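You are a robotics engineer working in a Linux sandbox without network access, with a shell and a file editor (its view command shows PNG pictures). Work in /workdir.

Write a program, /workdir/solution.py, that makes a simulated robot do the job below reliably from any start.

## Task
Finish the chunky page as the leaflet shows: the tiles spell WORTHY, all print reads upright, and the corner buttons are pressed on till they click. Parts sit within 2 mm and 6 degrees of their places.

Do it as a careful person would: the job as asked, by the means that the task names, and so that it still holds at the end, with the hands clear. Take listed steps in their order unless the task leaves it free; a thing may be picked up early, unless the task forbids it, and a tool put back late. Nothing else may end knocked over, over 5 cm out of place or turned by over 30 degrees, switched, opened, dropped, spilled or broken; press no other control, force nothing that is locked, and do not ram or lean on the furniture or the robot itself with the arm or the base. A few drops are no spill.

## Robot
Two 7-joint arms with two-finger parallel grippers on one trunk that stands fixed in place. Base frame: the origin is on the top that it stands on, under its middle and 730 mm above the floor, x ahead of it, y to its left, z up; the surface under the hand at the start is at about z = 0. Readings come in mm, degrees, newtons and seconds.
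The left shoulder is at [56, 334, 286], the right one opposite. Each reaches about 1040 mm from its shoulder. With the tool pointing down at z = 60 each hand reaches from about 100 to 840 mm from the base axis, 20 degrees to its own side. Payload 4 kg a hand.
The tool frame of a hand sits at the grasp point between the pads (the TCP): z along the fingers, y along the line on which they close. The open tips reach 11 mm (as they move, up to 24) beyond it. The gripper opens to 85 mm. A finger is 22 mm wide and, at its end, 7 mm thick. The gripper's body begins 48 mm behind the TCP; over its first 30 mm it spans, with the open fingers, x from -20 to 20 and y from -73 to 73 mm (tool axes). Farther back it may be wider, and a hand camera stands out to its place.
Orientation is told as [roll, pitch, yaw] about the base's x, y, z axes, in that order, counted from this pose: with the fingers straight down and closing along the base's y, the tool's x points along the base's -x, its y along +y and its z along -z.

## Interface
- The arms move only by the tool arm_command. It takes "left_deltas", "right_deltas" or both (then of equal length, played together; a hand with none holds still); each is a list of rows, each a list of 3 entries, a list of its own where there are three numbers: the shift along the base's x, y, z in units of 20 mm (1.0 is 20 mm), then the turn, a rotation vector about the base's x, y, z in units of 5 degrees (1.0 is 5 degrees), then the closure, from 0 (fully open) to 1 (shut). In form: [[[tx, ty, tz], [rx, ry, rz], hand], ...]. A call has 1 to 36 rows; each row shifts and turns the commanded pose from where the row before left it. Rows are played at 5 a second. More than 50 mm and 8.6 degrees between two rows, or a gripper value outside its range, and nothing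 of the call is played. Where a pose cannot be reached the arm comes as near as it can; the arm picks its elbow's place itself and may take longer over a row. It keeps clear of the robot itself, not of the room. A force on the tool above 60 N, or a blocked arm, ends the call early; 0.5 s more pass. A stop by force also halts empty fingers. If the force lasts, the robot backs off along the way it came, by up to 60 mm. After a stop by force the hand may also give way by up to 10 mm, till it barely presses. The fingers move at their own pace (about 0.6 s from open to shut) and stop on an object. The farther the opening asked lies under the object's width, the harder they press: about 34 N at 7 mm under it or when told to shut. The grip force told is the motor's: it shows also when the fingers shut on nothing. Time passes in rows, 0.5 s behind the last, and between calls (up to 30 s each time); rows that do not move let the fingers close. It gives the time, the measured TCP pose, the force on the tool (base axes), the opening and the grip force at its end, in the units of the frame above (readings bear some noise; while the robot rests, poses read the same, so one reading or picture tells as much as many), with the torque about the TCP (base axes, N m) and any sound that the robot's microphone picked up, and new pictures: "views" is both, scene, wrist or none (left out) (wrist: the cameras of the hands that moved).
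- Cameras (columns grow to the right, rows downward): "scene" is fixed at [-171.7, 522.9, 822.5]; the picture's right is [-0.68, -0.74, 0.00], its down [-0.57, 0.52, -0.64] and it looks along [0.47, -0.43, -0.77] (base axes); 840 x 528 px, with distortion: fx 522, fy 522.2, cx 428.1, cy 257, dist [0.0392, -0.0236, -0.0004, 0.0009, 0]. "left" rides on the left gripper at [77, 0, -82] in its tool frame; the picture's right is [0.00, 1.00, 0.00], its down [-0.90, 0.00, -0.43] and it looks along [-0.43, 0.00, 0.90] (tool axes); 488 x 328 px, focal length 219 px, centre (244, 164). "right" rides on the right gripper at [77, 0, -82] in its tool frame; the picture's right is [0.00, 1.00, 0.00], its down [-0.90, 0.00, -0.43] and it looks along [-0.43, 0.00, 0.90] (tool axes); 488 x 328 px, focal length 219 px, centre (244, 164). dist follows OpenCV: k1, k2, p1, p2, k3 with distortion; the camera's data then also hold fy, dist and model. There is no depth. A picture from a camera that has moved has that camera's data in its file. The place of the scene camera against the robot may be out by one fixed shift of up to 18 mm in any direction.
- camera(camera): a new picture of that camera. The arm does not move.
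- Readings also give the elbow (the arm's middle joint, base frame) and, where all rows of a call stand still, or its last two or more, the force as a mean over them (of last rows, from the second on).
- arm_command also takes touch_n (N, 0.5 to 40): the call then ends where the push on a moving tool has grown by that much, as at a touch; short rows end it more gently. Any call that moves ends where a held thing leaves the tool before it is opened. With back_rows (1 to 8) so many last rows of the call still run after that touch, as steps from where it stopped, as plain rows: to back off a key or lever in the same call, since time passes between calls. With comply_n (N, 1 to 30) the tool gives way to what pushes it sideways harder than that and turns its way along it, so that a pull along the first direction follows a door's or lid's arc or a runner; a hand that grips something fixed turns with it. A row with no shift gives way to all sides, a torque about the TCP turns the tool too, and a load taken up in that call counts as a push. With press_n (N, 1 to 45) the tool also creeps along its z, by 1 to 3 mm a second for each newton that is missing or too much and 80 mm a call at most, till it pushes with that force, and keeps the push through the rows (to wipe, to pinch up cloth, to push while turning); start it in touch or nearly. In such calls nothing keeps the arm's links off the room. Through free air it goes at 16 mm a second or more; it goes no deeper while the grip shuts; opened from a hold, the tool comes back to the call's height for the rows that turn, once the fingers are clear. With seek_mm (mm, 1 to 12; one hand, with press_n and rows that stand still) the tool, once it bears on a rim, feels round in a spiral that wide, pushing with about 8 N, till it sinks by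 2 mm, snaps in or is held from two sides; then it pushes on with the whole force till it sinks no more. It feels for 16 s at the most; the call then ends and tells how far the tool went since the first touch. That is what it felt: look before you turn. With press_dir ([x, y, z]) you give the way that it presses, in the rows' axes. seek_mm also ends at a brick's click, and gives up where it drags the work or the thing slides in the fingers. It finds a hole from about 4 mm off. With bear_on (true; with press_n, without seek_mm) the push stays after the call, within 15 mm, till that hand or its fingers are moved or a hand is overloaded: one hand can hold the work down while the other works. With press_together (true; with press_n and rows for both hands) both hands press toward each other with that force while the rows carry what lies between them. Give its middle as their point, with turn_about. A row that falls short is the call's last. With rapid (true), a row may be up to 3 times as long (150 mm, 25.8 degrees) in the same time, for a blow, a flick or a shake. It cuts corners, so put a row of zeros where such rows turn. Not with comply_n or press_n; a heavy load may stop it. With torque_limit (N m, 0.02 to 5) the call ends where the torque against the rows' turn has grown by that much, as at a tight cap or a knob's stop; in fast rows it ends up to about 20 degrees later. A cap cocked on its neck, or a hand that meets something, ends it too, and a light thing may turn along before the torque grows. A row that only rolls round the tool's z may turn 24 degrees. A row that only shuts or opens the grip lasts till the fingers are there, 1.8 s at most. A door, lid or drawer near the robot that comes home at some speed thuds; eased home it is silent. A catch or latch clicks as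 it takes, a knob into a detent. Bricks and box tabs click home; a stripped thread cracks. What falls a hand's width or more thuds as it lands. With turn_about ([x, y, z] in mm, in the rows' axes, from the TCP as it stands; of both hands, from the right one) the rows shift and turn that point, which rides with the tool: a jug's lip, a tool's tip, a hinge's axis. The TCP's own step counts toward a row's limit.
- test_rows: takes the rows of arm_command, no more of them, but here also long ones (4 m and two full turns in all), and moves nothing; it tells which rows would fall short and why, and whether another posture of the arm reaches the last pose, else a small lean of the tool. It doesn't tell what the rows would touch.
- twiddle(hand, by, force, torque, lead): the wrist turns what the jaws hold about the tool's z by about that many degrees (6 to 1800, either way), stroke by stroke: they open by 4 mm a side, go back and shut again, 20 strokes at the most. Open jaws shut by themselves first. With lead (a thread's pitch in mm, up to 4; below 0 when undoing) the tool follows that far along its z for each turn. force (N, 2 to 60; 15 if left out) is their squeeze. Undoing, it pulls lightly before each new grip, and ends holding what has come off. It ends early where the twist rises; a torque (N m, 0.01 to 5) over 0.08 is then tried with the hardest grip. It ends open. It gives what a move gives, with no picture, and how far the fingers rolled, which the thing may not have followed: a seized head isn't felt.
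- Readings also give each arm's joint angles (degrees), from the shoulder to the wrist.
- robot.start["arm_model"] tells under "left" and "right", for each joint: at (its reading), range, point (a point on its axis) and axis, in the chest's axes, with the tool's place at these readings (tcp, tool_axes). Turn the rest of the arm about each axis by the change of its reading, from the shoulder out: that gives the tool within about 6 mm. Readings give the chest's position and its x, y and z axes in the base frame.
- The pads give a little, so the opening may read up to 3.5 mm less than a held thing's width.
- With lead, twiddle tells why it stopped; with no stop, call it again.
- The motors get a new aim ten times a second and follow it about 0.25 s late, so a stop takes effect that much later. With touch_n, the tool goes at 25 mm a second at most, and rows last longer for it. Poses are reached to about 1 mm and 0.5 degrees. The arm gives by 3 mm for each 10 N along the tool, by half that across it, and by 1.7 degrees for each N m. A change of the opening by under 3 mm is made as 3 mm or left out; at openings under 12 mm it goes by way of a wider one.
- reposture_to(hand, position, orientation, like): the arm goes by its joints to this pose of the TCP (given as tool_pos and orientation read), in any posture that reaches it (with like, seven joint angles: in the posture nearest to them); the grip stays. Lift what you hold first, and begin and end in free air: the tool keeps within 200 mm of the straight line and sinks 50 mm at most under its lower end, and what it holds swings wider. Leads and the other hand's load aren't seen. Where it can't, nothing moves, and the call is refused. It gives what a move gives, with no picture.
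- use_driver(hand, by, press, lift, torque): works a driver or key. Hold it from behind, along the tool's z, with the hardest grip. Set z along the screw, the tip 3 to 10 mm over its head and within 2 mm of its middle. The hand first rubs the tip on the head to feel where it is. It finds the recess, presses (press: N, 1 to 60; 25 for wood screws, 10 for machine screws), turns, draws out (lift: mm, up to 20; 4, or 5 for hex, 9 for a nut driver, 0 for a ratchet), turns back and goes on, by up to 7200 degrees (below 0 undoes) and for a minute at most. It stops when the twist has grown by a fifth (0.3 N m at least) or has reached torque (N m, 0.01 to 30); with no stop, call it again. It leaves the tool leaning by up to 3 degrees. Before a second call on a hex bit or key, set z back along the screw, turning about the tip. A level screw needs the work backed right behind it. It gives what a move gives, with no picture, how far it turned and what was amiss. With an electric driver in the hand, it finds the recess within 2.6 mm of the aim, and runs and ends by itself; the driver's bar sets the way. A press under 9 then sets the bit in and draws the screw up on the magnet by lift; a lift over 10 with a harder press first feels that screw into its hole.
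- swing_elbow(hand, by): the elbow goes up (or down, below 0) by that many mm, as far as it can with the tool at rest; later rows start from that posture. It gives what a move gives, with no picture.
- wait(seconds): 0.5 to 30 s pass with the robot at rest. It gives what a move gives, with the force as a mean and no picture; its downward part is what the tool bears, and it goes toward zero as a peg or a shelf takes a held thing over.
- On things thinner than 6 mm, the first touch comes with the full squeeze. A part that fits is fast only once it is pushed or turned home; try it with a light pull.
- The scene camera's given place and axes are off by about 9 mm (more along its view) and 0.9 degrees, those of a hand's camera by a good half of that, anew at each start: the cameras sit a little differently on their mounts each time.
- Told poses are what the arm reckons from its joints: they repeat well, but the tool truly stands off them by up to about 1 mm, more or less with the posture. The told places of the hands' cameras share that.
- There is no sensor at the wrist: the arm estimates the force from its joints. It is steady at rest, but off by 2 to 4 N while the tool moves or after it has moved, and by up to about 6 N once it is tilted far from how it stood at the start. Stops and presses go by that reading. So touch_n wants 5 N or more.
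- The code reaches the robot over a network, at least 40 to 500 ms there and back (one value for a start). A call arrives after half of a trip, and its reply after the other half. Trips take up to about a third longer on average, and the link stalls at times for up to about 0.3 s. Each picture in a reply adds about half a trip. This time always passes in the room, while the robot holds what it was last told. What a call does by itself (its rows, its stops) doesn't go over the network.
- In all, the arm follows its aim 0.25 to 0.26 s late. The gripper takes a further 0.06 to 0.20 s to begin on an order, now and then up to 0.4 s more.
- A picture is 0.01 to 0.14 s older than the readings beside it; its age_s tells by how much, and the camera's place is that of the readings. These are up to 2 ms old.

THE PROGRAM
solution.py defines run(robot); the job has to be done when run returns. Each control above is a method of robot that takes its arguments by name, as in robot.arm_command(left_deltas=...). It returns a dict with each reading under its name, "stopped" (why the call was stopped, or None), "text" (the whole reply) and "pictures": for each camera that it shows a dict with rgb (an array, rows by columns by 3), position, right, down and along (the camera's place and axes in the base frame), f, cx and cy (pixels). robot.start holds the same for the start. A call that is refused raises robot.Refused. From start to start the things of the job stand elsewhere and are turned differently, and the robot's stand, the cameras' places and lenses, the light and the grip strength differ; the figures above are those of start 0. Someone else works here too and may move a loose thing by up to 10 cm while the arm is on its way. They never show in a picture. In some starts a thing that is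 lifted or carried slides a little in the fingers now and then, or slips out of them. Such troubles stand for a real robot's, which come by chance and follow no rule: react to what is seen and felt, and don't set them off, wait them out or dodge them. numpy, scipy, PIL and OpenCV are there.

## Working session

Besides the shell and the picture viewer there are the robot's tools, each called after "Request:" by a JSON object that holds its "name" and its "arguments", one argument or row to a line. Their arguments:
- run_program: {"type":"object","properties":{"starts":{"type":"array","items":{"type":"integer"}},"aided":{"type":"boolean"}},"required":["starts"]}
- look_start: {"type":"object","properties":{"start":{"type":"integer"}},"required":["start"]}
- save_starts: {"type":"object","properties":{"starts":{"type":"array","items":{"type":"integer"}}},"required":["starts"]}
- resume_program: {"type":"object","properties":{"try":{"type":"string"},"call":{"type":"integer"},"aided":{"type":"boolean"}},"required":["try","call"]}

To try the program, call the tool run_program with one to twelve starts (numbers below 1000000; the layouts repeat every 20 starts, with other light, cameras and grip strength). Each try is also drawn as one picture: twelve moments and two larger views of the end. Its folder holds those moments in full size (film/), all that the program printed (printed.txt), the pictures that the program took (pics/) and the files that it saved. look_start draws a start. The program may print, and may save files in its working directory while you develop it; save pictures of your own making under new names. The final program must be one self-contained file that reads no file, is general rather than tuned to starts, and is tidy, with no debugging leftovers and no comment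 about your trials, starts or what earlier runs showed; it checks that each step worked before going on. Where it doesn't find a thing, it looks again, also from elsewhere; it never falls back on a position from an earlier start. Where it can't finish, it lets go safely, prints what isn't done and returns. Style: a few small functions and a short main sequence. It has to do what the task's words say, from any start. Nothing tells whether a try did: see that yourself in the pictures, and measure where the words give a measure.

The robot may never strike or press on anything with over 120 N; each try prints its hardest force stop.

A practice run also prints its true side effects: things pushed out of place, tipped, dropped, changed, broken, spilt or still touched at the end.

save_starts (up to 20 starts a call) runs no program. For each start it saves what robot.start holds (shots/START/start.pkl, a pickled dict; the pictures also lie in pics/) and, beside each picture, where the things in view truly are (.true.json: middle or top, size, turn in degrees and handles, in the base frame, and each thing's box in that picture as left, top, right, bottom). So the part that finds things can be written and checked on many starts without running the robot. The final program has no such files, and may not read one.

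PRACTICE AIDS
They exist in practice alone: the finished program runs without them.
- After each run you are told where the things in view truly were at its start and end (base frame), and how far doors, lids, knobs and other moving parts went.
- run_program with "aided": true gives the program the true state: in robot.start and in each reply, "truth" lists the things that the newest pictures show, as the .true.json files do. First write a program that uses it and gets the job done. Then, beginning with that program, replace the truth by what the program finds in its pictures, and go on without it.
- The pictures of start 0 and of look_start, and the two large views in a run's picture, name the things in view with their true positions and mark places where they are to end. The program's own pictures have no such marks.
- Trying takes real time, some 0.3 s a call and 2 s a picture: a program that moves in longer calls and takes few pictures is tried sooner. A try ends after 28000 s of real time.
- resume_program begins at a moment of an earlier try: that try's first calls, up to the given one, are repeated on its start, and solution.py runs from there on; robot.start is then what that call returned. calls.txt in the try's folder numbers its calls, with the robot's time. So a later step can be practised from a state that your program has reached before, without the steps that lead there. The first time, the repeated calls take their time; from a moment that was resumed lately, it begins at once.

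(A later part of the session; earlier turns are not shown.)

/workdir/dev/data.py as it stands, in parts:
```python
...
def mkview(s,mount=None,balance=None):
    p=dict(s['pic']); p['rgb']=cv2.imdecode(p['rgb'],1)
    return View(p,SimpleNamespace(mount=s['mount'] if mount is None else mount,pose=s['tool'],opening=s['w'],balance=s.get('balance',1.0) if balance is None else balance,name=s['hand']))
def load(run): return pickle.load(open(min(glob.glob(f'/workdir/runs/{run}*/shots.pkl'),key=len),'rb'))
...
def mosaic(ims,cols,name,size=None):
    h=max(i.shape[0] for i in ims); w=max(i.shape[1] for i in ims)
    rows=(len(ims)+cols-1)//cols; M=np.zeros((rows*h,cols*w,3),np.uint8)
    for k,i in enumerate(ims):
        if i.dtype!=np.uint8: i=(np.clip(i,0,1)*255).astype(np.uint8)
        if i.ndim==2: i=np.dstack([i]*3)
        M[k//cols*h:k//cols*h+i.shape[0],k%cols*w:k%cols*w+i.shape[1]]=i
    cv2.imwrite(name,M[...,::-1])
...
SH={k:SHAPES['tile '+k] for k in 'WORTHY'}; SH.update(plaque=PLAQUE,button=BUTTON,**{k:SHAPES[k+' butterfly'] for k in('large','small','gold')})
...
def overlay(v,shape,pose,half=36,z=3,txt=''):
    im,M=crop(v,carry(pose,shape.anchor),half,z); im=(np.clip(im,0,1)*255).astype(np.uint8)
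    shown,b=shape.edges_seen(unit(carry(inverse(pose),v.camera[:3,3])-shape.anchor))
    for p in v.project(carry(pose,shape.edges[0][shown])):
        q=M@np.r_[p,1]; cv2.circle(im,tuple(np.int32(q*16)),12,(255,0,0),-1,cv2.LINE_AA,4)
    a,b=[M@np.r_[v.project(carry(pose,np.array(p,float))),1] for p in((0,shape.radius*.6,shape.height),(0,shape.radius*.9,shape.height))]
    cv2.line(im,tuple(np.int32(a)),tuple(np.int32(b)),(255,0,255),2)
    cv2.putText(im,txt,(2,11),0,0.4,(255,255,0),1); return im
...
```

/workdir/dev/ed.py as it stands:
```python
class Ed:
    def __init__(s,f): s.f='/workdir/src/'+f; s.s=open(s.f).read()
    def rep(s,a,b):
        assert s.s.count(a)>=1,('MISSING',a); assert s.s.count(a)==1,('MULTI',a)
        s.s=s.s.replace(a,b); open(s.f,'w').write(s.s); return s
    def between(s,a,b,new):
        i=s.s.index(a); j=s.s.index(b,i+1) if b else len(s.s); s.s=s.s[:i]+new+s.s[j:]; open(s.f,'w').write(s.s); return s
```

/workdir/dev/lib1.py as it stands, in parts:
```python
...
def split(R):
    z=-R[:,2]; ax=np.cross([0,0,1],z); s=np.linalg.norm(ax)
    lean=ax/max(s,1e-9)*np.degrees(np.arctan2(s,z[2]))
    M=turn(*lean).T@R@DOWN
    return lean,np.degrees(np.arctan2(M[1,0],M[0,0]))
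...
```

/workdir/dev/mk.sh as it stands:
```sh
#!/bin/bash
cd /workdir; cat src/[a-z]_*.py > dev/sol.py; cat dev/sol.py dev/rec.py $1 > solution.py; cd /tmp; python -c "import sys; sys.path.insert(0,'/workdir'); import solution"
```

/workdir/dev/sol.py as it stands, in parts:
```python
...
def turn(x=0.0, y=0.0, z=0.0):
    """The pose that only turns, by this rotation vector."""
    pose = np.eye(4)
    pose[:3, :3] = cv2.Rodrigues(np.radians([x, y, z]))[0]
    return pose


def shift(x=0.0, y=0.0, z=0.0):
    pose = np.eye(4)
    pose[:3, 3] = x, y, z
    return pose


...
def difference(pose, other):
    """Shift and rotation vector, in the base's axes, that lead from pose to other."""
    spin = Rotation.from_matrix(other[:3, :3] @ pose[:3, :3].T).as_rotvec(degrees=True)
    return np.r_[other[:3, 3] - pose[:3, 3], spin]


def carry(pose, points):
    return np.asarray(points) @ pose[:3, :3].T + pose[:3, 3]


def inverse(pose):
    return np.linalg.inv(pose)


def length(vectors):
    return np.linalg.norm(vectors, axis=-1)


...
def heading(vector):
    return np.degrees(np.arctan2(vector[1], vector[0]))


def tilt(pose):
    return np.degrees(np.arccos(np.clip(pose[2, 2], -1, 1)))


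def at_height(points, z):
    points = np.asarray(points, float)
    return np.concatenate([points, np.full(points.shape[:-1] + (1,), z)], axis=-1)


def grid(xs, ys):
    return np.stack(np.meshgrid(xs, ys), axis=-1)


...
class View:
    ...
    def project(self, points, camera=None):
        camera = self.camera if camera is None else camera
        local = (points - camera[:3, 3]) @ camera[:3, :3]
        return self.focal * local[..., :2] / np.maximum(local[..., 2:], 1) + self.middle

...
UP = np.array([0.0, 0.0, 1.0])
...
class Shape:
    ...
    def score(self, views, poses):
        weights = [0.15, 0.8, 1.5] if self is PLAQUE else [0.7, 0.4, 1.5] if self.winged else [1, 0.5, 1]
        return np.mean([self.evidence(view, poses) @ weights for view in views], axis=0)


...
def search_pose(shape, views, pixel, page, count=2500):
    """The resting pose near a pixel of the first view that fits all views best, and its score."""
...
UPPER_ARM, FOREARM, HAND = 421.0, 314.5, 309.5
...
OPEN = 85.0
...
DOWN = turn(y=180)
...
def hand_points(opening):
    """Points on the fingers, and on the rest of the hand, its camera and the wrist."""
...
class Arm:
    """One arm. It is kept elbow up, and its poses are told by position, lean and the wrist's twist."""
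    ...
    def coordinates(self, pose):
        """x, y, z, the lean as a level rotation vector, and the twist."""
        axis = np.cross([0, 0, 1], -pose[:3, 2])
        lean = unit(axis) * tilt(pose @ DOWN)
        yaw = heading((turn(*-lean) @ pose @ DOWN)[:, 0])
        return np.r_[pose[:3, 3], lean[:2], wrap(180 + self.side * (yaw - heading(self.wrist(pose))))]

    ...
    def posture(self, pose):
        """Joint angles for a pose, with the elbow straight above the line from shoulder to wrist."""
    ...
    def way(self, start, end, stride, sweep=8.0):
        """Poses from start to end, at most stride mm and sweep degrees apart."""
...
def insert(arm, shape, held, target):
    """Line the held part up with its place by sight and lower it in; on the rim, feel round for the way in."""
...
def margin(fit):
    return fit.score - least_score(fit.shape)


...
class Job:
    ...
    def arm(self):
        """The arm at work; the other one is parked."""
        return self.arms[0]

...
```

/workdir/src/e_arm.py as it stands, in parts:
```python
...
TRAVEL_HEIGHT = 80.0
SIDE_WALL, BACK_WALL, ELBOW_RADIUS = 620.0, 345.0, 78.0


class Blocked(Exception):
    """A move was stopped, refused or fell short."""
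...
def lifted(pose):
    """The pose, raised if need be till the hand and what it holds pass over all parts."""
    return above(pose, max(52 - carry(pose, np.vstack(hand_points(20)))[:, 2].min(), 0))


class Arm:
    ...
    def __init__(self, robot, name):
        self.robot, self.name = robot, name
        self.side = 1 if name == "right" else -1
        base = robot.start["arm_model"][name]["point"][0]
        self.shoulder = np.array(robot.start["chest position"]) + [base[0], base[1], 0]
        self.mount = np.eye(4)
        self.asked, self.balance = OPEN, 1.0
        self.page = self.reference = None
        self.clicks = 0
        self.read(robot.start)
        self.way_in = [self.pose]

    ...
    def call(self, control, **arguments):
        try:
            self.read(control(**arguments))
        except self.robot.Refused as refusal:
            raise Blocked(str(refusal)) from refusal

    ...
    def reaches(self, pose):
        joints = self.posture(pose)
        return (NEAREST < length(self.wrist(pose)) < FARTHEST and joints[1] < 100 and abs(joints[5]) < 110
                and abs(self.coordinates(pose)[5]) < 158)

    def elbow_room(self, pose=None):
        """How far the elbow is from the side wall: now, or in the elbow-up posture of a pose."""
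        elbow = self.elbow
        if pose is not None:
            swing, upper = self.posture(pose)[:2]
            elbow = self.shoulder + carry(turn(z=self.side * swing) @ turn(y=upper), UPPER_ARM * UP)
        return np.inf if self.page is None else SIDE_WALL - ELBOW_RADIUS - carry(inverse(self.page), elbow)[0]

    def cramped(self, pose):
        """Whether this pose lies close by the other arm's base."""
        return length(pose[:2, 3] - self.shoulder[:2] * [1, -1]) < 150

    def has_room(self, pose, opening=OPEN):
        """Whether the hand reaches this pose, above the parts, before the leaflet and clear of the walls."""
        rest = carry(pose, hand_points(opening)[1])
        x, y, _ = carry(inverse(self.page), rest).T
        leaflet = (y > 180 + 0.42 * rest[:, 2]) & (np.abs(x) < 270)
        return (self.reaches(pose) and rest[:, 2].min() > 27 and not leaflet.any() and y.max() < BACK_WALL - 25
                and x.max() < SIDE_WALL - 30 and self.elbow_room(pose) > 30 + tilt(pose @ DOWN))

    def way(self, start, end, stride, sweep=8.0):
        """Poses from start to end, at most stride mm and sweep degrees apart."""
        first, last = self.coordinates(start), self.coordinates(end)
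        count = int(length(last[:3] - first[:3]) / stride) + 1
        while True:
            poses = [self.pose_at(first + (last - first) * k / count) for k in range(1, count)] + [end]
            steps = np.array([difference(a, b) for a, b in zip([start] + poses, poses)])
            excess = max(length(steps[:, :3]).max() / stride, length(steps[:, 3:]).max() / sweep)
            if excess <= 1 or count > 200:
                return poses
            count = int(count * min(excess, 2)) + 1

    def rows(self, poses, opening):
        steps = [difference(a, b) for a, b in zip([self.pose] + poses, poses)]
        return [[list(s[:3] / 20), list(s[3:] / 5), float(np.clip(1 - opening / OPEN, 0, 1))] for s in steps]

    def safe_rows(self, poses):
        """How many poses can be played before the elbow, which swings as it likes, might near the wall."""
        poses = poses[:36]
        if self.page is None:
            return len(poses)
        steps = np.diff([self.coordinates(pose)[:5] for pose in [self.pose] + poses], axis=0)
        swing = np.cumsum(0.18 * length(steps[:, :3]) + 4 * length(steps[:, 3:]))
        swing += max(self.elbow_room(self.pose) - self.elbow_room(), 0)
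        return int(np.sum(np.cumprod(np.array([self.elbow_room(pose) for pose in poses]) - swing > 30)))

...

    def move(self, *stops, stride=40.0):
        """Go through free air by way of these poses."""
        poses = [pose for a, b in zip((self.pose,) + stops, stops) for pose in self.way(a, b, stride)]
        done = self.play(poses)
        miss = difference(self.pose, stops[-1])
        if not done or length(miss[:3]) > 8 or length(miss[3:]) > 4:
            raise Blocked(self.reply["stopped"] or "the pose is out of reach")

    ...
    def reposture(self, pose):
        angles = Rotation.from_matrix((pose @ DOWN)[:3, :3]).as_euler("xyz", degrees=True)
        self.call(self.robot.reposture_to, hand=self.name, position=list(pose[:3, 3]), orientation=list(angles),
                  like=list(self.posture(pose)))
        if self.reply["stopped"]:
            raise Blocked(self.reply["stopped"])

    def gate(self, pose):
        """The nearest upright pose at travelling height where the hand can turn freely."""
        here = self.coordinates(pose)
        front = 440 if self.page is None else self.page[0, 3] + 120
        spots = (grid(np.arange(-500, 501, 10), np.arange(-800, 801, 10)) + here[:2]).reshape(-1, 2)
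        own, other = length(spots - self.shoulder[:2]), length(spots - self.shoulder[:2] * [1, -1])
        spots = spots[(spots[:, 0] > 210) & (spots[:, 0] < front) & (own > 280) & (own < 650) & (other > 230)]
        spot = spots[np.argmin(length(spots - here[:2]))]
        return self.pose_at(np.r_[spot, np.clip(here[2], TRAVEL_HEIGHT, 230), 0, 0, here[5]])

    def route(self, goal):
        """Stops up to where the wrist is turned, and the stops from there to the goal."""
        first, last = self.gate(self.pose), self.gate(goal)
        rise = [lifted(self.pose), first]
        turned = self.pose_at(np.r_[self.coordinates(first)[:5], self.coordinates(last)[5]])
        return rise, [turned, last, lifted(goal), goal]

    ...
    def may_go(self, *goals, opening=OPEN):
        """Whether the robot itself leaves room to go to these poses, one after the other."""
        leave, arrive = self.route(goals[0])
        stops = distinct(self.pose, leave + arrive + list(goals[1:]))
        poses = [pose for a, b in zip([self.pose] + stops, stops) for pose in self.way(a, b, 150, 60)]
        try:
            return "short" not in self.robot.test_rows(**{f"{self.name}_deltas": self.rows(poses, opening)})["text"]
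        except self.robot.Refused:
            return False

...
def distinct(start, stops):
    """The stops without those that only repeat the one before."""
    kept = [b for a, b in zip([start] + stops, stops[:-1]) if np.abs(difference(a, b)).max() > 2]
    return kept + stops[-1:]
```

View /workdir/dev/a.png

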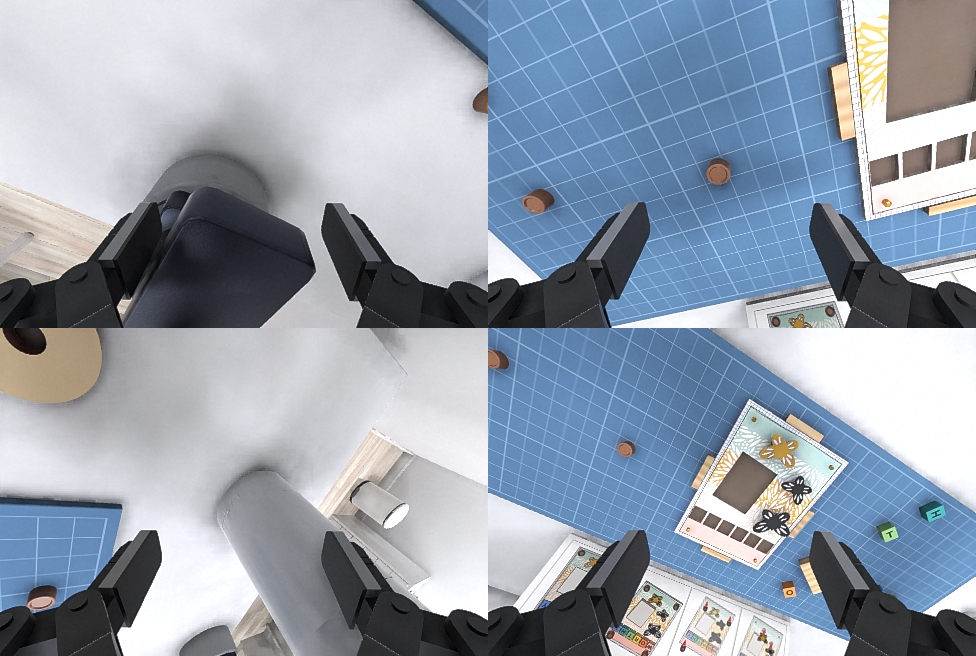

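```bash
cd /workdir; cat > /tmp/t46.py <<'EOF'
import sys,time; sys.path.insert(0,'/workdir/dev')
from data import *
st=pickle.load(open(glob.glob('/workdir/shots/*/start.pkl')[0],'rb'))
M=st['arm_model']['right']; print({k:np.round(v,2).tolist() for k,v in M.items()})
AX=np.array(M['axis'],float); PT=np.array(M['point'],float); AT=np.array(M['at'],float)
T0=np.eye(4); T0[:3,3]=M['tcp']; T0[:3,:3]=np.array(M['tool_axes']).T
CH=np.array(st['chest position'])
def fk(q):
    T=shift(*CH); ax=[];pt=[]
    for a,p,d in zip(AX,PT,q-AT):
        ax.append(T[:3,:3]@a); pt.append(carry(T,p)); T=T@shift(*p)@turn(*(a*d))@shift(*-p)
    T=T@T0; ax=np.array(ax); pt=np.array(pt)
    return T,np.vstack([np.cross(ax,T[:3,3]-pt).T*np.pi/180,ax.T]),pt
def P(t):
    p=shift(*t[3]); p[:3,:3]=Rotation.from_euler('xyz',t[4],degrees=True).as_matrix(); return p@DOWN
robot=SimpleNamespace(start=st); arm=Arm(robot,'right')
rows=[]
for d in sorted(glob.glob('/workdir/runs/0*/shots.pkl')):
    if d.split('/')[-2][:3] not in('019','020','021'): continue
    tr=pickle.load(open(d,'rb')).get('trace',[])
    for a,b in zip(tr,tr[1:]):
        if b[1]!='arm_command': continue
        A,B=P(a),P(b); df=difference(A,B); ca,cb=arm.coordinates(A),arm.coordinates(B)
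        if length(df[:3])<5 and length(df[3:])<2: continue
        q=np.array(a[5],float); off=A@inverse(fk(q)[0]); mb=abs(q[5])
        for pose in arm.way(A,B,25,4):
            for _ in range(2):
                T,Jm,pt=fk(q); q=q+np.linalg.pinv(Jm)@difference(off@T,pose)
            mb=min(mb,abs(q[5]))
        pred=fk(q)[2][3]-fk(np.array(a[5],float))[2][3]; got=np.array(b[6])-a[6]
        up=lambda p:arm.shoulder+carry(turn(z=arm.posture(p)[0])@turn(y=arm.posture(p)[1]),UPPER_ARM*UP)
        rows.append([length(df[:3]),length((cb-ca)[3:5]),abs((cb-ca)[5]),mb,got[1],pred[1],(up(B)-up(A))[1],a[5][2],b[2]])
R=np.array(rows); np.save('/tmp/el.npy',R); print(len(R))
for name,m in(('all',R[:,0]>=0),('bend<10',R[:,3]<10),('10-20',(R[:,3]>=10)&(R[:,3]<20)),('>20 lean',(R[:,3]>=20)&(R[:,1]>2)),('>20 upright long',(R[:,3]>=20)&(R[:,1]<=2)&(R[:,0]>60)),('>20 short',(R[:,3]>=20)&(R[:,1]<=2)&(R[:,0]<=60))):
    print(name,m.sum(),'pinv err',np.percentile((R[m,4]-R[m,5]),[0,2,50,98,100]),'up err',np.percentile((R[m,4]-R[m,6]),[0,2,50,98,100]))
EOF
OMP_NUM_THREADS=1 timeout 570 python /tmp/t46.py
```

```text
Traceback (most recent call last):
  File "/tmp/t46.py", line 4, in <module>
    M=st['arm_model']['right']; print({k:np.round(v,2).tolist() for k,v in M.items()})
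                                         ~~~~~~~~^^^^^
numpy._core._exceptions._UFuncOutputCastingError: Cannot cast ufunc 'multiply' output from dtype('float64') to dtype('bool') with casting rule 'same_kind'
```

```bash
cd /workdir; sed -i "s/print({k:np.round(v,2).tolist() for k,v in M.items()})/print(M)/" /tmp/t46.py; OMP_NUM_THREADS=1 timeout 570 python /tmp/t46.py 2>&1 | cut -c1-1500
```

```text
{'at': [2.72, 24.16, -37.0, 90.95, 15.17, 69.97, 137.47], 'range': [[-175.0, 175.0], [-126.0, 126.0], [-175.0, 175.0], [2.0, 145.0], [-175.0, 175.0], [-117.0, 117.0], [-175.0, 175.0]], 'point': [[60.0, -330.0, -128.3], [60.3, -335.4, 0.0], [146.6, -337.6, 192.0], [228.9, -328.6, 385.5], [369.4, -191.3, 315.8], [442.7, -123.9, 279.6], [442.5, -123.6, 112.1]], 'axis': [[0.0, 0.0, 1.0], [-0.0475, 0.9989, 0.0], [-0.4089, -0.0194, -0.9124], [-0.5864, 0.7717, 0.2464], [-0.6924, -0.6353, 0.342], [-0.676, 0.7369, 0.0005], [0.0, -0.0007, 1.0]], 'slides': [False, False, False, False, False, False, False], 'tcp': [442.5, -123.5, -29.9], 'tool_axes': [[-1.0, 0.0, 0.0], [0.0, 1.0, 0.0007], [0.0, 0.0007, -1.0]]}
2267
all 2267 pinv err [-43.62  -3.54  -0.01   4.17  21.67] up err [-186.57  -35.35   -0.01   30.5   162.5 ]
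bend<10 74 pinv err [-23.14  -7.06   0.23  17.81  21.67] up err [-186.57 -151.17    0.11  118.44  162.5 ]
10-20 165 pinv err [-8.05 -3.    0.03  3.33 13.81] up err [-67.72 -34.57   0.09  34.07  94.27]
>20 lean 308 pinv err [-43.62  -4.74  -0.07   8.58  15.79] up err [-81.7  -61.02  -0.73  66.78 128.3 ]
>20 upright long 532 pinv err [-6.65 -4.01 -0.21  3.78 12.14] up err [-55.04 -31.75   0.01  30.41  51.37]
>20 short 1188 pinv err [-14.24  -1.58   0.03   1.84   4.57] up err [-87.21  -7.78  -0.01   8.58  24.56]
```

```bash
cd /workdir; cat > /tmp/t47.py <<'EOF'
import sys,json; sys.path.insert(0,'/workdir/dev')
from data import *
seen={}
for f in glob.glob('/workdir/shots/*/pics/*scene*.true.json')+glob.glob('/workdir/shots/*/*scene*.true.json'):
    T=json.load(open(f)); T=T if isinstance(T,list) else T.get('things',T)
    d={t['name']:t for t in T}
    if 'page leaflet' in d and 'chunky page' in d:
        l,p=d['page leaflet'],d['chunky page']; seen[f.split('/')[3]]=(np.array(l['centre'])-[*p['centre'][:2],0],l.get('yaw'),l.get('tilt'),l['size'],l.get('foot_top_z'))
for k in sorted(seen,key=int): print(k,*seen[k])
EOF
python /tmp/t47.py; python - <<'EOF'
import numpy as np
np.set_printoptions(precision=0,suppress=True)
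R=np.load('/tmp/el.npy'); e=R[:,4]-R[:,5]
print('shift lean twist minbend got pred up j3 rows'); print(R[np.argsort(e)[:8]])
EOF
cat dev/t28.py | head -70
```

```text
4 [292.   0. 133.] -90.0 0 [420.0, 193.0, 265.0] [0.0, 265.0]
5 [292.   0. 133.] -90.0 0 [420.0, 193.0, 265.0] [0.0, 265.0]
7 [292.   0. 133.] -90.0 0 [420.0, 193.0, 265.0] [0.0, 265.0]
11 [292.   0. 133.] -90.0 0 [420.0, 193.0, 265.0] [0.0, 265.0]
15 [294.  23. 133.] -91.0 0 [420.0, 193.0, 265.0] [0.0, 265.0]
19 [296.  45. 133.] -89.0 0 [420.0, 193.0, 265.0] [0.0, 265.0]
shift lean twist minbend got pred up j3 rows
[[  1.  25.   0.  98. -32.  12.  -3.  -7.   4.]
 [  3.  26.   3.  86. -51. -18.  -4.  -6.   9.]
 [ 73.  44.  16.   4. 158. 181. 137.   1.  12.]
 [198.  30.   1.  32. -80. -57. -57.  -2.   8.]
 [  0.  15.   1.  28.  -8.   7.  30. -21.   3.]
 [ 51.   0.   0. 109. -21.  -7.  -2. -23.   2.]
 [  2.   7.   0. 105. -15.  -2.   0. -18.   2.]
 [ 14.   8.   1.   1.  65.  74.  22.  18.   2.]]
from plan import *
import json,time
rng=np.random.default_rng(int(sys.argv[1])); t0=time.time()
def board(page,p):
    l=carry(inverse(page),p)[...,:2]; return np.max(np.abs(l-[0,20])-[400,160],axis=-1)
_g=sol.ground
def g(found,page,points): return np.maximum(_g(found,page,points),np.where(board(page,points)<2,8,0))
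sol.ground=g
N=0;res={'page':0,'board':0,'none':0}
while time.time()-t0<250:
    k=rng.integers(20); st=pickle.load(open(f'/workdir/shots/{k}/start.pkl','rb'))
    T={}
    for f in glob.glob(f'/workdir/shots/{k}/pics/*.true.json'):
        j=json.load(open(f)); j=j if isinstance(j,list) else j.get('things',j)
        for t in j: T[t['name'],tuple(t.get('centre',t.get('top',[0,0,0])))]=t
    page=shift(285 if k in(5,7,12,15,16) else 335,[30,80,-70,30,30,-20,180,-20,-70,130,80,-70,80,30,130,180,-20,30,30,30][k],14)@turn(z=-90)
    arms=[Arm(SimpleNamespace(start=st),n) for n in('right','left')]
    for a in arms: a.page=page
    parts=[(key(n),np.array(c)) for (n,c) in T if key(n) and n not in('blue project board',) and 'tin' not in n and 'reel' not in n]
    for kk,c in [parts[i] for i in rng.permutation(len(parts))[:4]]:
        sh=SH[kk]; step=next(s for s in STEPS if s.shape is sh)
        a=rng.uniform(0,6.28); p=c+rng.uniform(0,100)*np.array([np.cos(a),np.sin(a),0])
        if not in_work_area(page,p) or on_page(page,p,sh.radius+12) or abs(board(page,p))<sh.radius or min(length((p-x.shoulder)[:2]) for x in arms)<50+sh.radius: continue
        pose=shift(p[0],p[1],8 if board(page,p)<0 else 0)@turn(z=rng.uniform(0,360)); f=Found(sh,pose,[])
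        spots=[carry(page,[np.sign(carry(inverse(page),p)[0])*150,y,-6]) for y in(-20,5,30)]
        if any(pl.cost<60 for pl in plans_for_page(arms,f,[],step.place)): res['page']+=1
        elif any(True for pl in plans_for_board(arms,f,[],step.place,spots)): res['board']+=1
        else: res['none']+=1; print('NONE',k,kk,p.round(),'page',page[:2,3],'local',carry(inverse(page),p)[:2].round(),round(heading(pose[:,0])))
print(res)
```

```bash
cd /workdir; cat > /tmp/t48.py <<'EOF'
import sys,time; sys.path.insert(0,'/workdir/dev')
from data import *
def P(t):
    p=shift(*t[3]); p[:3,:3]=Rotation.from_euler('xyz',t[4],degrees=True).as_matrix(); return p@DOWN
D=load('021_start1'); page=D['arms']['right']['page']; f,r=hand_points(OPEN)
for t in D['trace']:
    if 826<=t[0]<=858:
        a,b=carry(inverse(page)@P(t),f)[:,0],carry(inverse(page)@P(t),r)[:,0]
        print('%.1f'%t[0],'fingers %.0f'%a.max(),f[a.argmax()],'rest %.0f'%b.max(),r[b.argmax()])
EOF
python /tmp/t48.py; grep -c . runs/021_start1/log.txt; awk '$1>=828 && $1<=860' runs/021_start1/log.txt | grep -o "^ *[0-9]* *! arm_command.*limit at [0-9]* N" | awk '{print $1,$(NF-1)}' | tr '\n' ';'
```

```text
826.0 fingers 529 [ 11.   67.  -24.7] rest 602 [ 100.   16. -112.]
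828.1 fingers 612 [11.  49.5 10.3] rest 638 [100.  16. -74.]
829.8 fingers 600 [11.  49.5 10.3] rest 633 [100.  16. -74.]
831.4 fingers 599 [ 11.  -49.5  10.3] rest 632 [100. -16. -74.]
832.5 fingers 599 [ 11.  -49.5  10.3] rest 638 [100. -16. -74.]
833.4 fingers 599 [ 11.  -49.5  10.3] rest 639 [100. -16. -74.]
835.0 fingers 605 [ 11.  -49.5  10.3] rest 635 [100. -16. -74.]
843.8 fingers 610 [ 11.  -49.5  10.3] rest 636 [100. -16. -74.]
845.4 fingers 614 [ 11.  -49.5  10.3] rest 636 [100. -16. -74.]
846.8 fingers 617 [ 11.  -67.  -24.7] rest 636 [100. -16. -74.]
848.9 fingers 619 [ 11.  -67.  -24.7] rest 633 [100. -16. -74.]
851.5 fingers 618 [ 11.  -67.  -24.7] rest 631 [100. -16. -74.]
852.5 fingers 616 [ 11.  -67.  -24.7] rest 629 [100. -16. -74.]
853.7 fingers 616 [ 11.  -67.  -24.7] rest 631 [  85.  -46. -170.]
854.9 fingers 616 [ 11.  -67.  -24.7] rest 629 [  85.  -46. -170.]
856.2 fingers 615 [ 11.  -67.  -24.7] rest 632 [  85.  -46. -170.]
158
828 116;829 116;831 110;835 107;843 124;845 81;852 71;854 76;
```

```bash
cd /workdir/dev; cat > /tmp/e4.py <<'EOF'
import sys; sys.path.insert(0,'/workdir/dev')
from ed import Ed
e=Ed('e_arm.py')
e.rep("""SIDE_WALL, BACK_WALL, ELBOW_RADIUS = 620.0, 345.0, 78.0
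""","""SIDE_WALL, BACK_WALL, LEAFLET_FOOT = 620.0, 345.0, 195.0  # from the middle of the page
ELBOW_RADIUS = 78.0
""")
e.rep('''        base = robot.start["arm_model"][name]["point"][0]
        self.shoulder = np.array(robot.start["chest position"]) + [base[0], base[1], 0]
''','''        self.model = {key: np.array(value) for key, value in robot.start["arm_model"][name].items()}
        self.shoulder = robot.start["chest position"] + at_height(self.model["point"][0, :2], 0)
''')
e.between("    def elbow_room(self","    def cramped(",'''    def links(self, joints):
        """At these joint angles: the elbow's place in the chest's axes, and how each joint moves the tool."""
        pose, axes, points = np.eye(4), [], []
        for axis, point, angle in zip(self.model["axis"], self.model["point"], joints - self.model["at"]):
            axes.append(pose[:3, :3] @ axis)
            points.append(carry(pose, point))
            pose = pose @ shift(*point) @ turn(*axis * angle) @ shift(*-point)
        return points[3], np.hstack([np.radians(np.cross(axes, carry(pose, self.model["tcp"]) - points)), axes]).T

    def elbow_path(self, poses):
        """Where the elbow will be at each of these poses, as the arm moves its joints as little as it can."""
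        joints, offset = self.joints, self.elbow - self.links(self.joints)[0]
        speeds = lambda angles, step: np.linalg.pinv(self.links(angles)[1]) @ step
        for step in map(difference, [self.pose] + poses, poses):
            for _ in range(2):
                joints = joints + speeds(joints + speeds(joints, step / 4), step / 2)
            yield offset + self.links(joints)[0]

    def raised_elbow(self, pose):
        """Where the elbow is in the elbow-up posture of a pose."""
        swing, upper = self.posture(pose)[:2]
        return self.shoulder + carry(turn(z=self.side * swing) @ turn(y=upper), UPPER_ARM * UP)

    def elbow_room(self, elbow):
        """How far an elbow at this place is from the side wall."""
        return np.inf if self.page is None else SIDE_WALL - ELBOW_RADIUS - carry(inverse(self.page), elbow)[0]

    def wall_room(self, points):
        """How far these points keep from the leaflet and from the walls, less a margin."""
        if self.page is None:
            return np.inf
        x, y, _ = carry(inverse(self.page), points).T
        leaflet = np.maximum(LEAFLET_FOOT + 0.42 * points[:, 2] - y, np.abs(x) - 255)
        return min(leaflet.min(), SIDE_WALL - 15 - x.max(), BACK_WALL - 10 - y.max())

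    def nears_wall(self, poses, opening):
        """Whether the hand would come too near a wall or the leaflet in one of these poses."""
        points = np.vstack(hand_points(opening))
        now, *later = (self.wall_room(carry(pose, points)) for pose in [self.pose] + poses)
        return min(later) < min(now - 1, 0)

''')
e.between("        rest = carry(pose, hand_points(opening)[1])","    def way(",'''        fingers, rest = (carry(pose, points) for points in hand_points(opening))
        return (self.reaches(pose) and rest[:, 2].min() > 27 and self.wall_room(rest) > 15
                and self.wall_room(fingers) > 3 and self.elbow_room(self.raised_elbow(pose)) > 30 + tilt(pose @ DOWN))

''')
e.between("    def safe_rows(self","    def move(",'''    def safe_rows(self, poses, margin):
        """How many of these poses the hand can go through before the elbow comes this near the wall."""
        now = self.elbow_room(self.elbow)
        if now > 300:
            return len(poses)
        rooms = np.array([self.elbow_room(elbow) for elbow in self.elbow_path(poses)])
        return int(np.sum(np.cumprod(rooms > np.minimum(margin + 0.15 * np.abs(now - rooms), now - 2))))

    def raise_elbow(self, pose):
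        """Bring the elbow up and away from the wall, so that the hand can go on to this pose."""
        if self.elbow_room(self.raised_elbow(pose)) > 20 and all(
                lifted(other)[2, 3] < other[2, 3] + 6 for other in (self.pose, pose)):
            self.reposture(pose)
        elif self.elbow_room(self.elbow) < self.elbow_room(self.raised_elbow(self.pose)) - 10:
            self.call(self.robot.swing_elbow, hand=self.name, by=150)
        if not self.safe_rows([pose], 15):
            raise Blocked("the elbow would meet the wall")

    def play(self, poses, **options):
        """Go through the poses; tells whether the call ran to its end."""
        while poses:
            count = self.safe_rows(poses[:36], 30)
            if not count:
                self.raise_elbow(poses[0])
            rows, poses = self.rows(poses[:count or 1], self.asked), poses[count or 1:]
            self.call(self.robot.arm_command, **{f"{self.name}_deltas": rows}, **options)
            if self.reply["stopped"]:
                return False
        return True

''')
e.rep('''        done = self.play(poses)
''','''        if self.nears_wall(poses, self.asked):
            raise Blocked("the hand would meet a wall")
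        done = self.play(poses)
''')
e.between("        front = 440 if","        spot = spots[np.argmin",'''        spots = (grid(np.arange(-500, 501, 10), np.arange(-800, 801, 10)) + here[:2]).reshape(-1, 2)
        own, other = length(spots - self.shoulder[:2]), length(spots - self.shoulder[:2] * [1, -1])
        spots = spots[(spots[:, 0] > 210) & (spots[:, 0] < 460) & (own > 280) & (own < 650) & (other > 230)]
        if self.page is not None:
            x, y, _ = carry(inverse(self.page), at_height(spots, 0)).T
            spots = spots[(x < SIDE_WALL - 150) & (y < LEAFLET_FOOT - 75)]
''')
e.between('''        """Whether the robot itself leaves room''',"        try:",'''        """Whether the walls and the robot itself leave room to go to these poses, one after the other."""
        leave, arrive = self.route(goals[0])
        stops = distinct(self.pose, leave + arrive + list(goals[1:]))
        if self.nears_wall(self.through(stops, 40), opening):
            return False
        poses = self.through(stops, 150, 60)
''')
e.rep('''    def rows(self''','''    def through(self, stops, stride, sweep=8.0):
        return [pose for a, b in zip([self.pose, *stops], stops) for pose in self.way(a, b, stride, sweep)]

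    def rows(self''')
e.rep("poses = [pose for a, b in zip((self.pose,) + stops, stops) for pose in self.way(a, b, stride)]","poses = self.through(stops, stride)")
e.rep('''        steps = [difference(a, b) for a, b in zip([self.pose] + poses, poses)]
''','''        steps = map(difference, [self.pose] + poses, poses)
''')
e.rep("np.array([difference(a, b) for a, b in zip([start] + poses, poses)])","np.array(list(map(difference, [start] + poses, poses)))")
EOF
python /tmp/e4.py; ./mk.sh; cat > /tmp/t49.py <<'EOF'
import sys,time; sys.path.insert(0,'/workdir/dev')
from data import *
st=pickle.load(open(glob.glob('/workdir/shots/*/start.pkl')[0],'rb'))
def P(t):
    p=shift(*t[3]); p[:3,:3]=Rotation.from_euler('xyz',t[4],degrees=True).as_matrix(); return p@DOWN
arm=Arm(SimpleNamespace(start=st),'right'); rows=[]; t0=time.process_time(); n=0
for d in sorted(glob.glob('/workdir/runs/0*/shots.pkl')):
    if d.split('/')[-2][:3] not in('019','020','021'): continue
    tr=pickle.load(open(d,'rb')).get('trace',[])
    for a,b in zip(tr,tr[1:]):
        if b[1]!='arm_command': continue
        A,B=P(a),P(b); df=difference(A,B)
        if length(df[:3])<5 and length(df[3:])<2: continue
        arm.pose,arm.joints,arm.elbow=A,np.array(a[5]),np.array(a[6]); w=arm.way(A,B,40); n+=len(w)
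        pred=list(arm.elbow_path(w))[-1]
        rows.append([min(abs(a[5][5]),abs(b[5][5])),b[6][1]-a[6][1],pred[1]-a[6][1],len(w),b[2],a[5][3],b[5][3],a[5][5],b[5][5]])
R=np.array(rows); print('ms/row',(time.process_time()-t0)/n*1000)
for name,m in(('all',R[:,0]>=0),('bend<10',R[:,0]<10),('same rows',R[:,3]==R[:,4])):
    print(name,m.sum(),np.percentile((R[m,1]-R[m,2]),[0,2,50,98,100]))
e=R[:,1]-R[:,2]+0.15*np.abs(R[:,2]); print(R[np.argsort(e)[:8]].round())
EOF
OMP_NUM_THREADS=1 timeout 570 python /tmp/t49.py
```

```text
ms/row 1.1664903080731674
all 2267 [-43.52  -3.57  -0.02   4.08  19.72]
bend<10 62 [-19.86  -5.98   0.25  10.95  14.74]
same rows 634 [-43.52  -2.81   0.01   2.42  14.74]
[[ 94. -32.  11.   4.   4.  74.  85. 115.  94.]
 [ 86. -51. -18.   4.   9.  89.  73.  86. 105.]
 [ 32. -80. -56.   6.   8. 125. 137.  32.  40.]
 [ 28.  -8.   8.   2.   3. 124. 132. -28. -57.]
 [108. -21.  -7.   2.   2.  69.  74. 109. 108.]
 [105. -15.  -3.   1.   2.  73.  69. 105. 109.]
 [ 25.   0.   8.   1.   1. 140. 140.  29.  25.]
 [ 52.  -4.   2.   3.   4. 120. 107.  52.  56.]]
```

```bash
cd /workdir/dev; python - <<'EOF'
from ed import Ed
Ed('e_arm.py').rep('''        now = self.elbow_room(self.elbow)
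        if now > 300:
            return len(poses)
''','''        if self.page is None:
            return len(poses)
        now = self.elbow_room(self.elbow)
''')
EOF
./mk.sh; cat > /tmp/t50.py <<'EOF'
import sys,time; sys.path.insert(0,'/workdir/dev')
from data import *
D=load('021_start19'); sh=SH['small']; ims=[]
for ids in((30,31,32),(33,34,35),(38,39,40),(42,43,44),(48,49,50)):
    vs=[mkview(D['shots'][k]) for k in ids]; t=[t for t in D['shots'][ids[-1]]['truth'] if t['name'].startswith('small')][0]
    page=D['shots'][ids[0]]['page']; c=np.array(t['centre'],float)
    p,s=search_pose(sh,vs,vs[0].project(c),page)
    print(ids,{k:t[k] for k in t if k not in('name','size')},'|',p[:3,3].round(),round(tilt(p)),[round(float(sh.score([v],p[None])[0]),2) for v in vs])
    for v in vs:
        q,s=search_pose(sh,[v],v.project(c),page); print('    single',q[:3,3].round(),round(tilt(q)),round(heading(q[:,0])),[round(float(sh.score([w],q[None])[0]),2) for w in vs])
    ims+=[overlay(v,sh,p) for v in vs]
mosaic(ims,6,'/workdir/dev/a.png')
EOF
OMP_NUM_THREADS=1 timeout 570 python /tmp/t50.py
```

```text
(30, 31, 32) {'centre': [357.0, 163.0, 17.0], 'yaw': -130.0, 'tilt': 43, 'foot_top_z': [-4.0, 38.0]} | [357. 165.   8.] 0 [1.47, 1.22, 0.72]
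    single [354. 159.  12.] 43 -130 [2.37, 1.06, 0.01]
    single [361. 164.   8.] 0 142 [0.99, 1.41, 0.6]
    single [343. 161.   8.] 0 -135 [0.36, 0.31, 0.97]
(33, 34, 35) {'centre': [357.0, 163.0, 17.0], 'yaw': -130.0, 'tilt': 43, 'foot_top_z': [-4.0, 38.0]} | [358. 167.   8.] 0 [0.83, 1.98, 0.65]
    single [355. 158.  12.] 31 156 [1.68, 0.99, 0.34]
    single [355. 158.  13.] 45 -129 [0.9, 2.12, 0.16]
    single [367. 160.   8.] 0 123 [0.9, 0.61, 1.3]
(38, 39, 40) {'centre': [417.0, 229.0, 17.0], 'yaw': -73.0, 'tilt': 43, 'foot_top_z': [-4.0, 38.0]} | [415. 232.   8.] 0 [2.01, 0.98, 0.94]
    single [420. 224.  12.] 46 -74 [2.31, 0.83, 0.46]
    single [419. 225.  11.] 25 -148 [0.81, 1.58, 0.88]
    single [423. 236.   8.] 0 -166 [0.5, 0.97, 1.35]
(42, 43, 44) {'centre': [417.0, 229.0, 17.0], 'yaw': -73.0, 'tilt': 43, 'foot_top_z': [-4.0, 38.0]} | [415. 231.   8.] 0 [0.96, 2.08, 0.97]
    single [419. 225.  11.] 24 -148 [1.51, 0.78, 0.95]
    single [421. 224.  12.] 46 -73 [0.78, 2.28, 0.51]
    single [423. 236.   8.] 0 -166 [1.0, 0.58, 1.34]
(48, 49, 50) {'centre': [287.0, 244.0, 17.0], 'yaw': -83.0, 'tilt': 43, 'foot_top_z': [-4.0, 38.0]} | [286. 242.  11.] 24 [2.08, 1.24, 1.05]
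    single [289. 239.  12.] 43 -82 [2.33, 0.94, 0.75]
    single [288. 240.  11.] 23 -159 [0.79, 1.53, 0.98]
    single [293. 249.   8.] 0 -167 [0.42, 0.88, 1.38]
```

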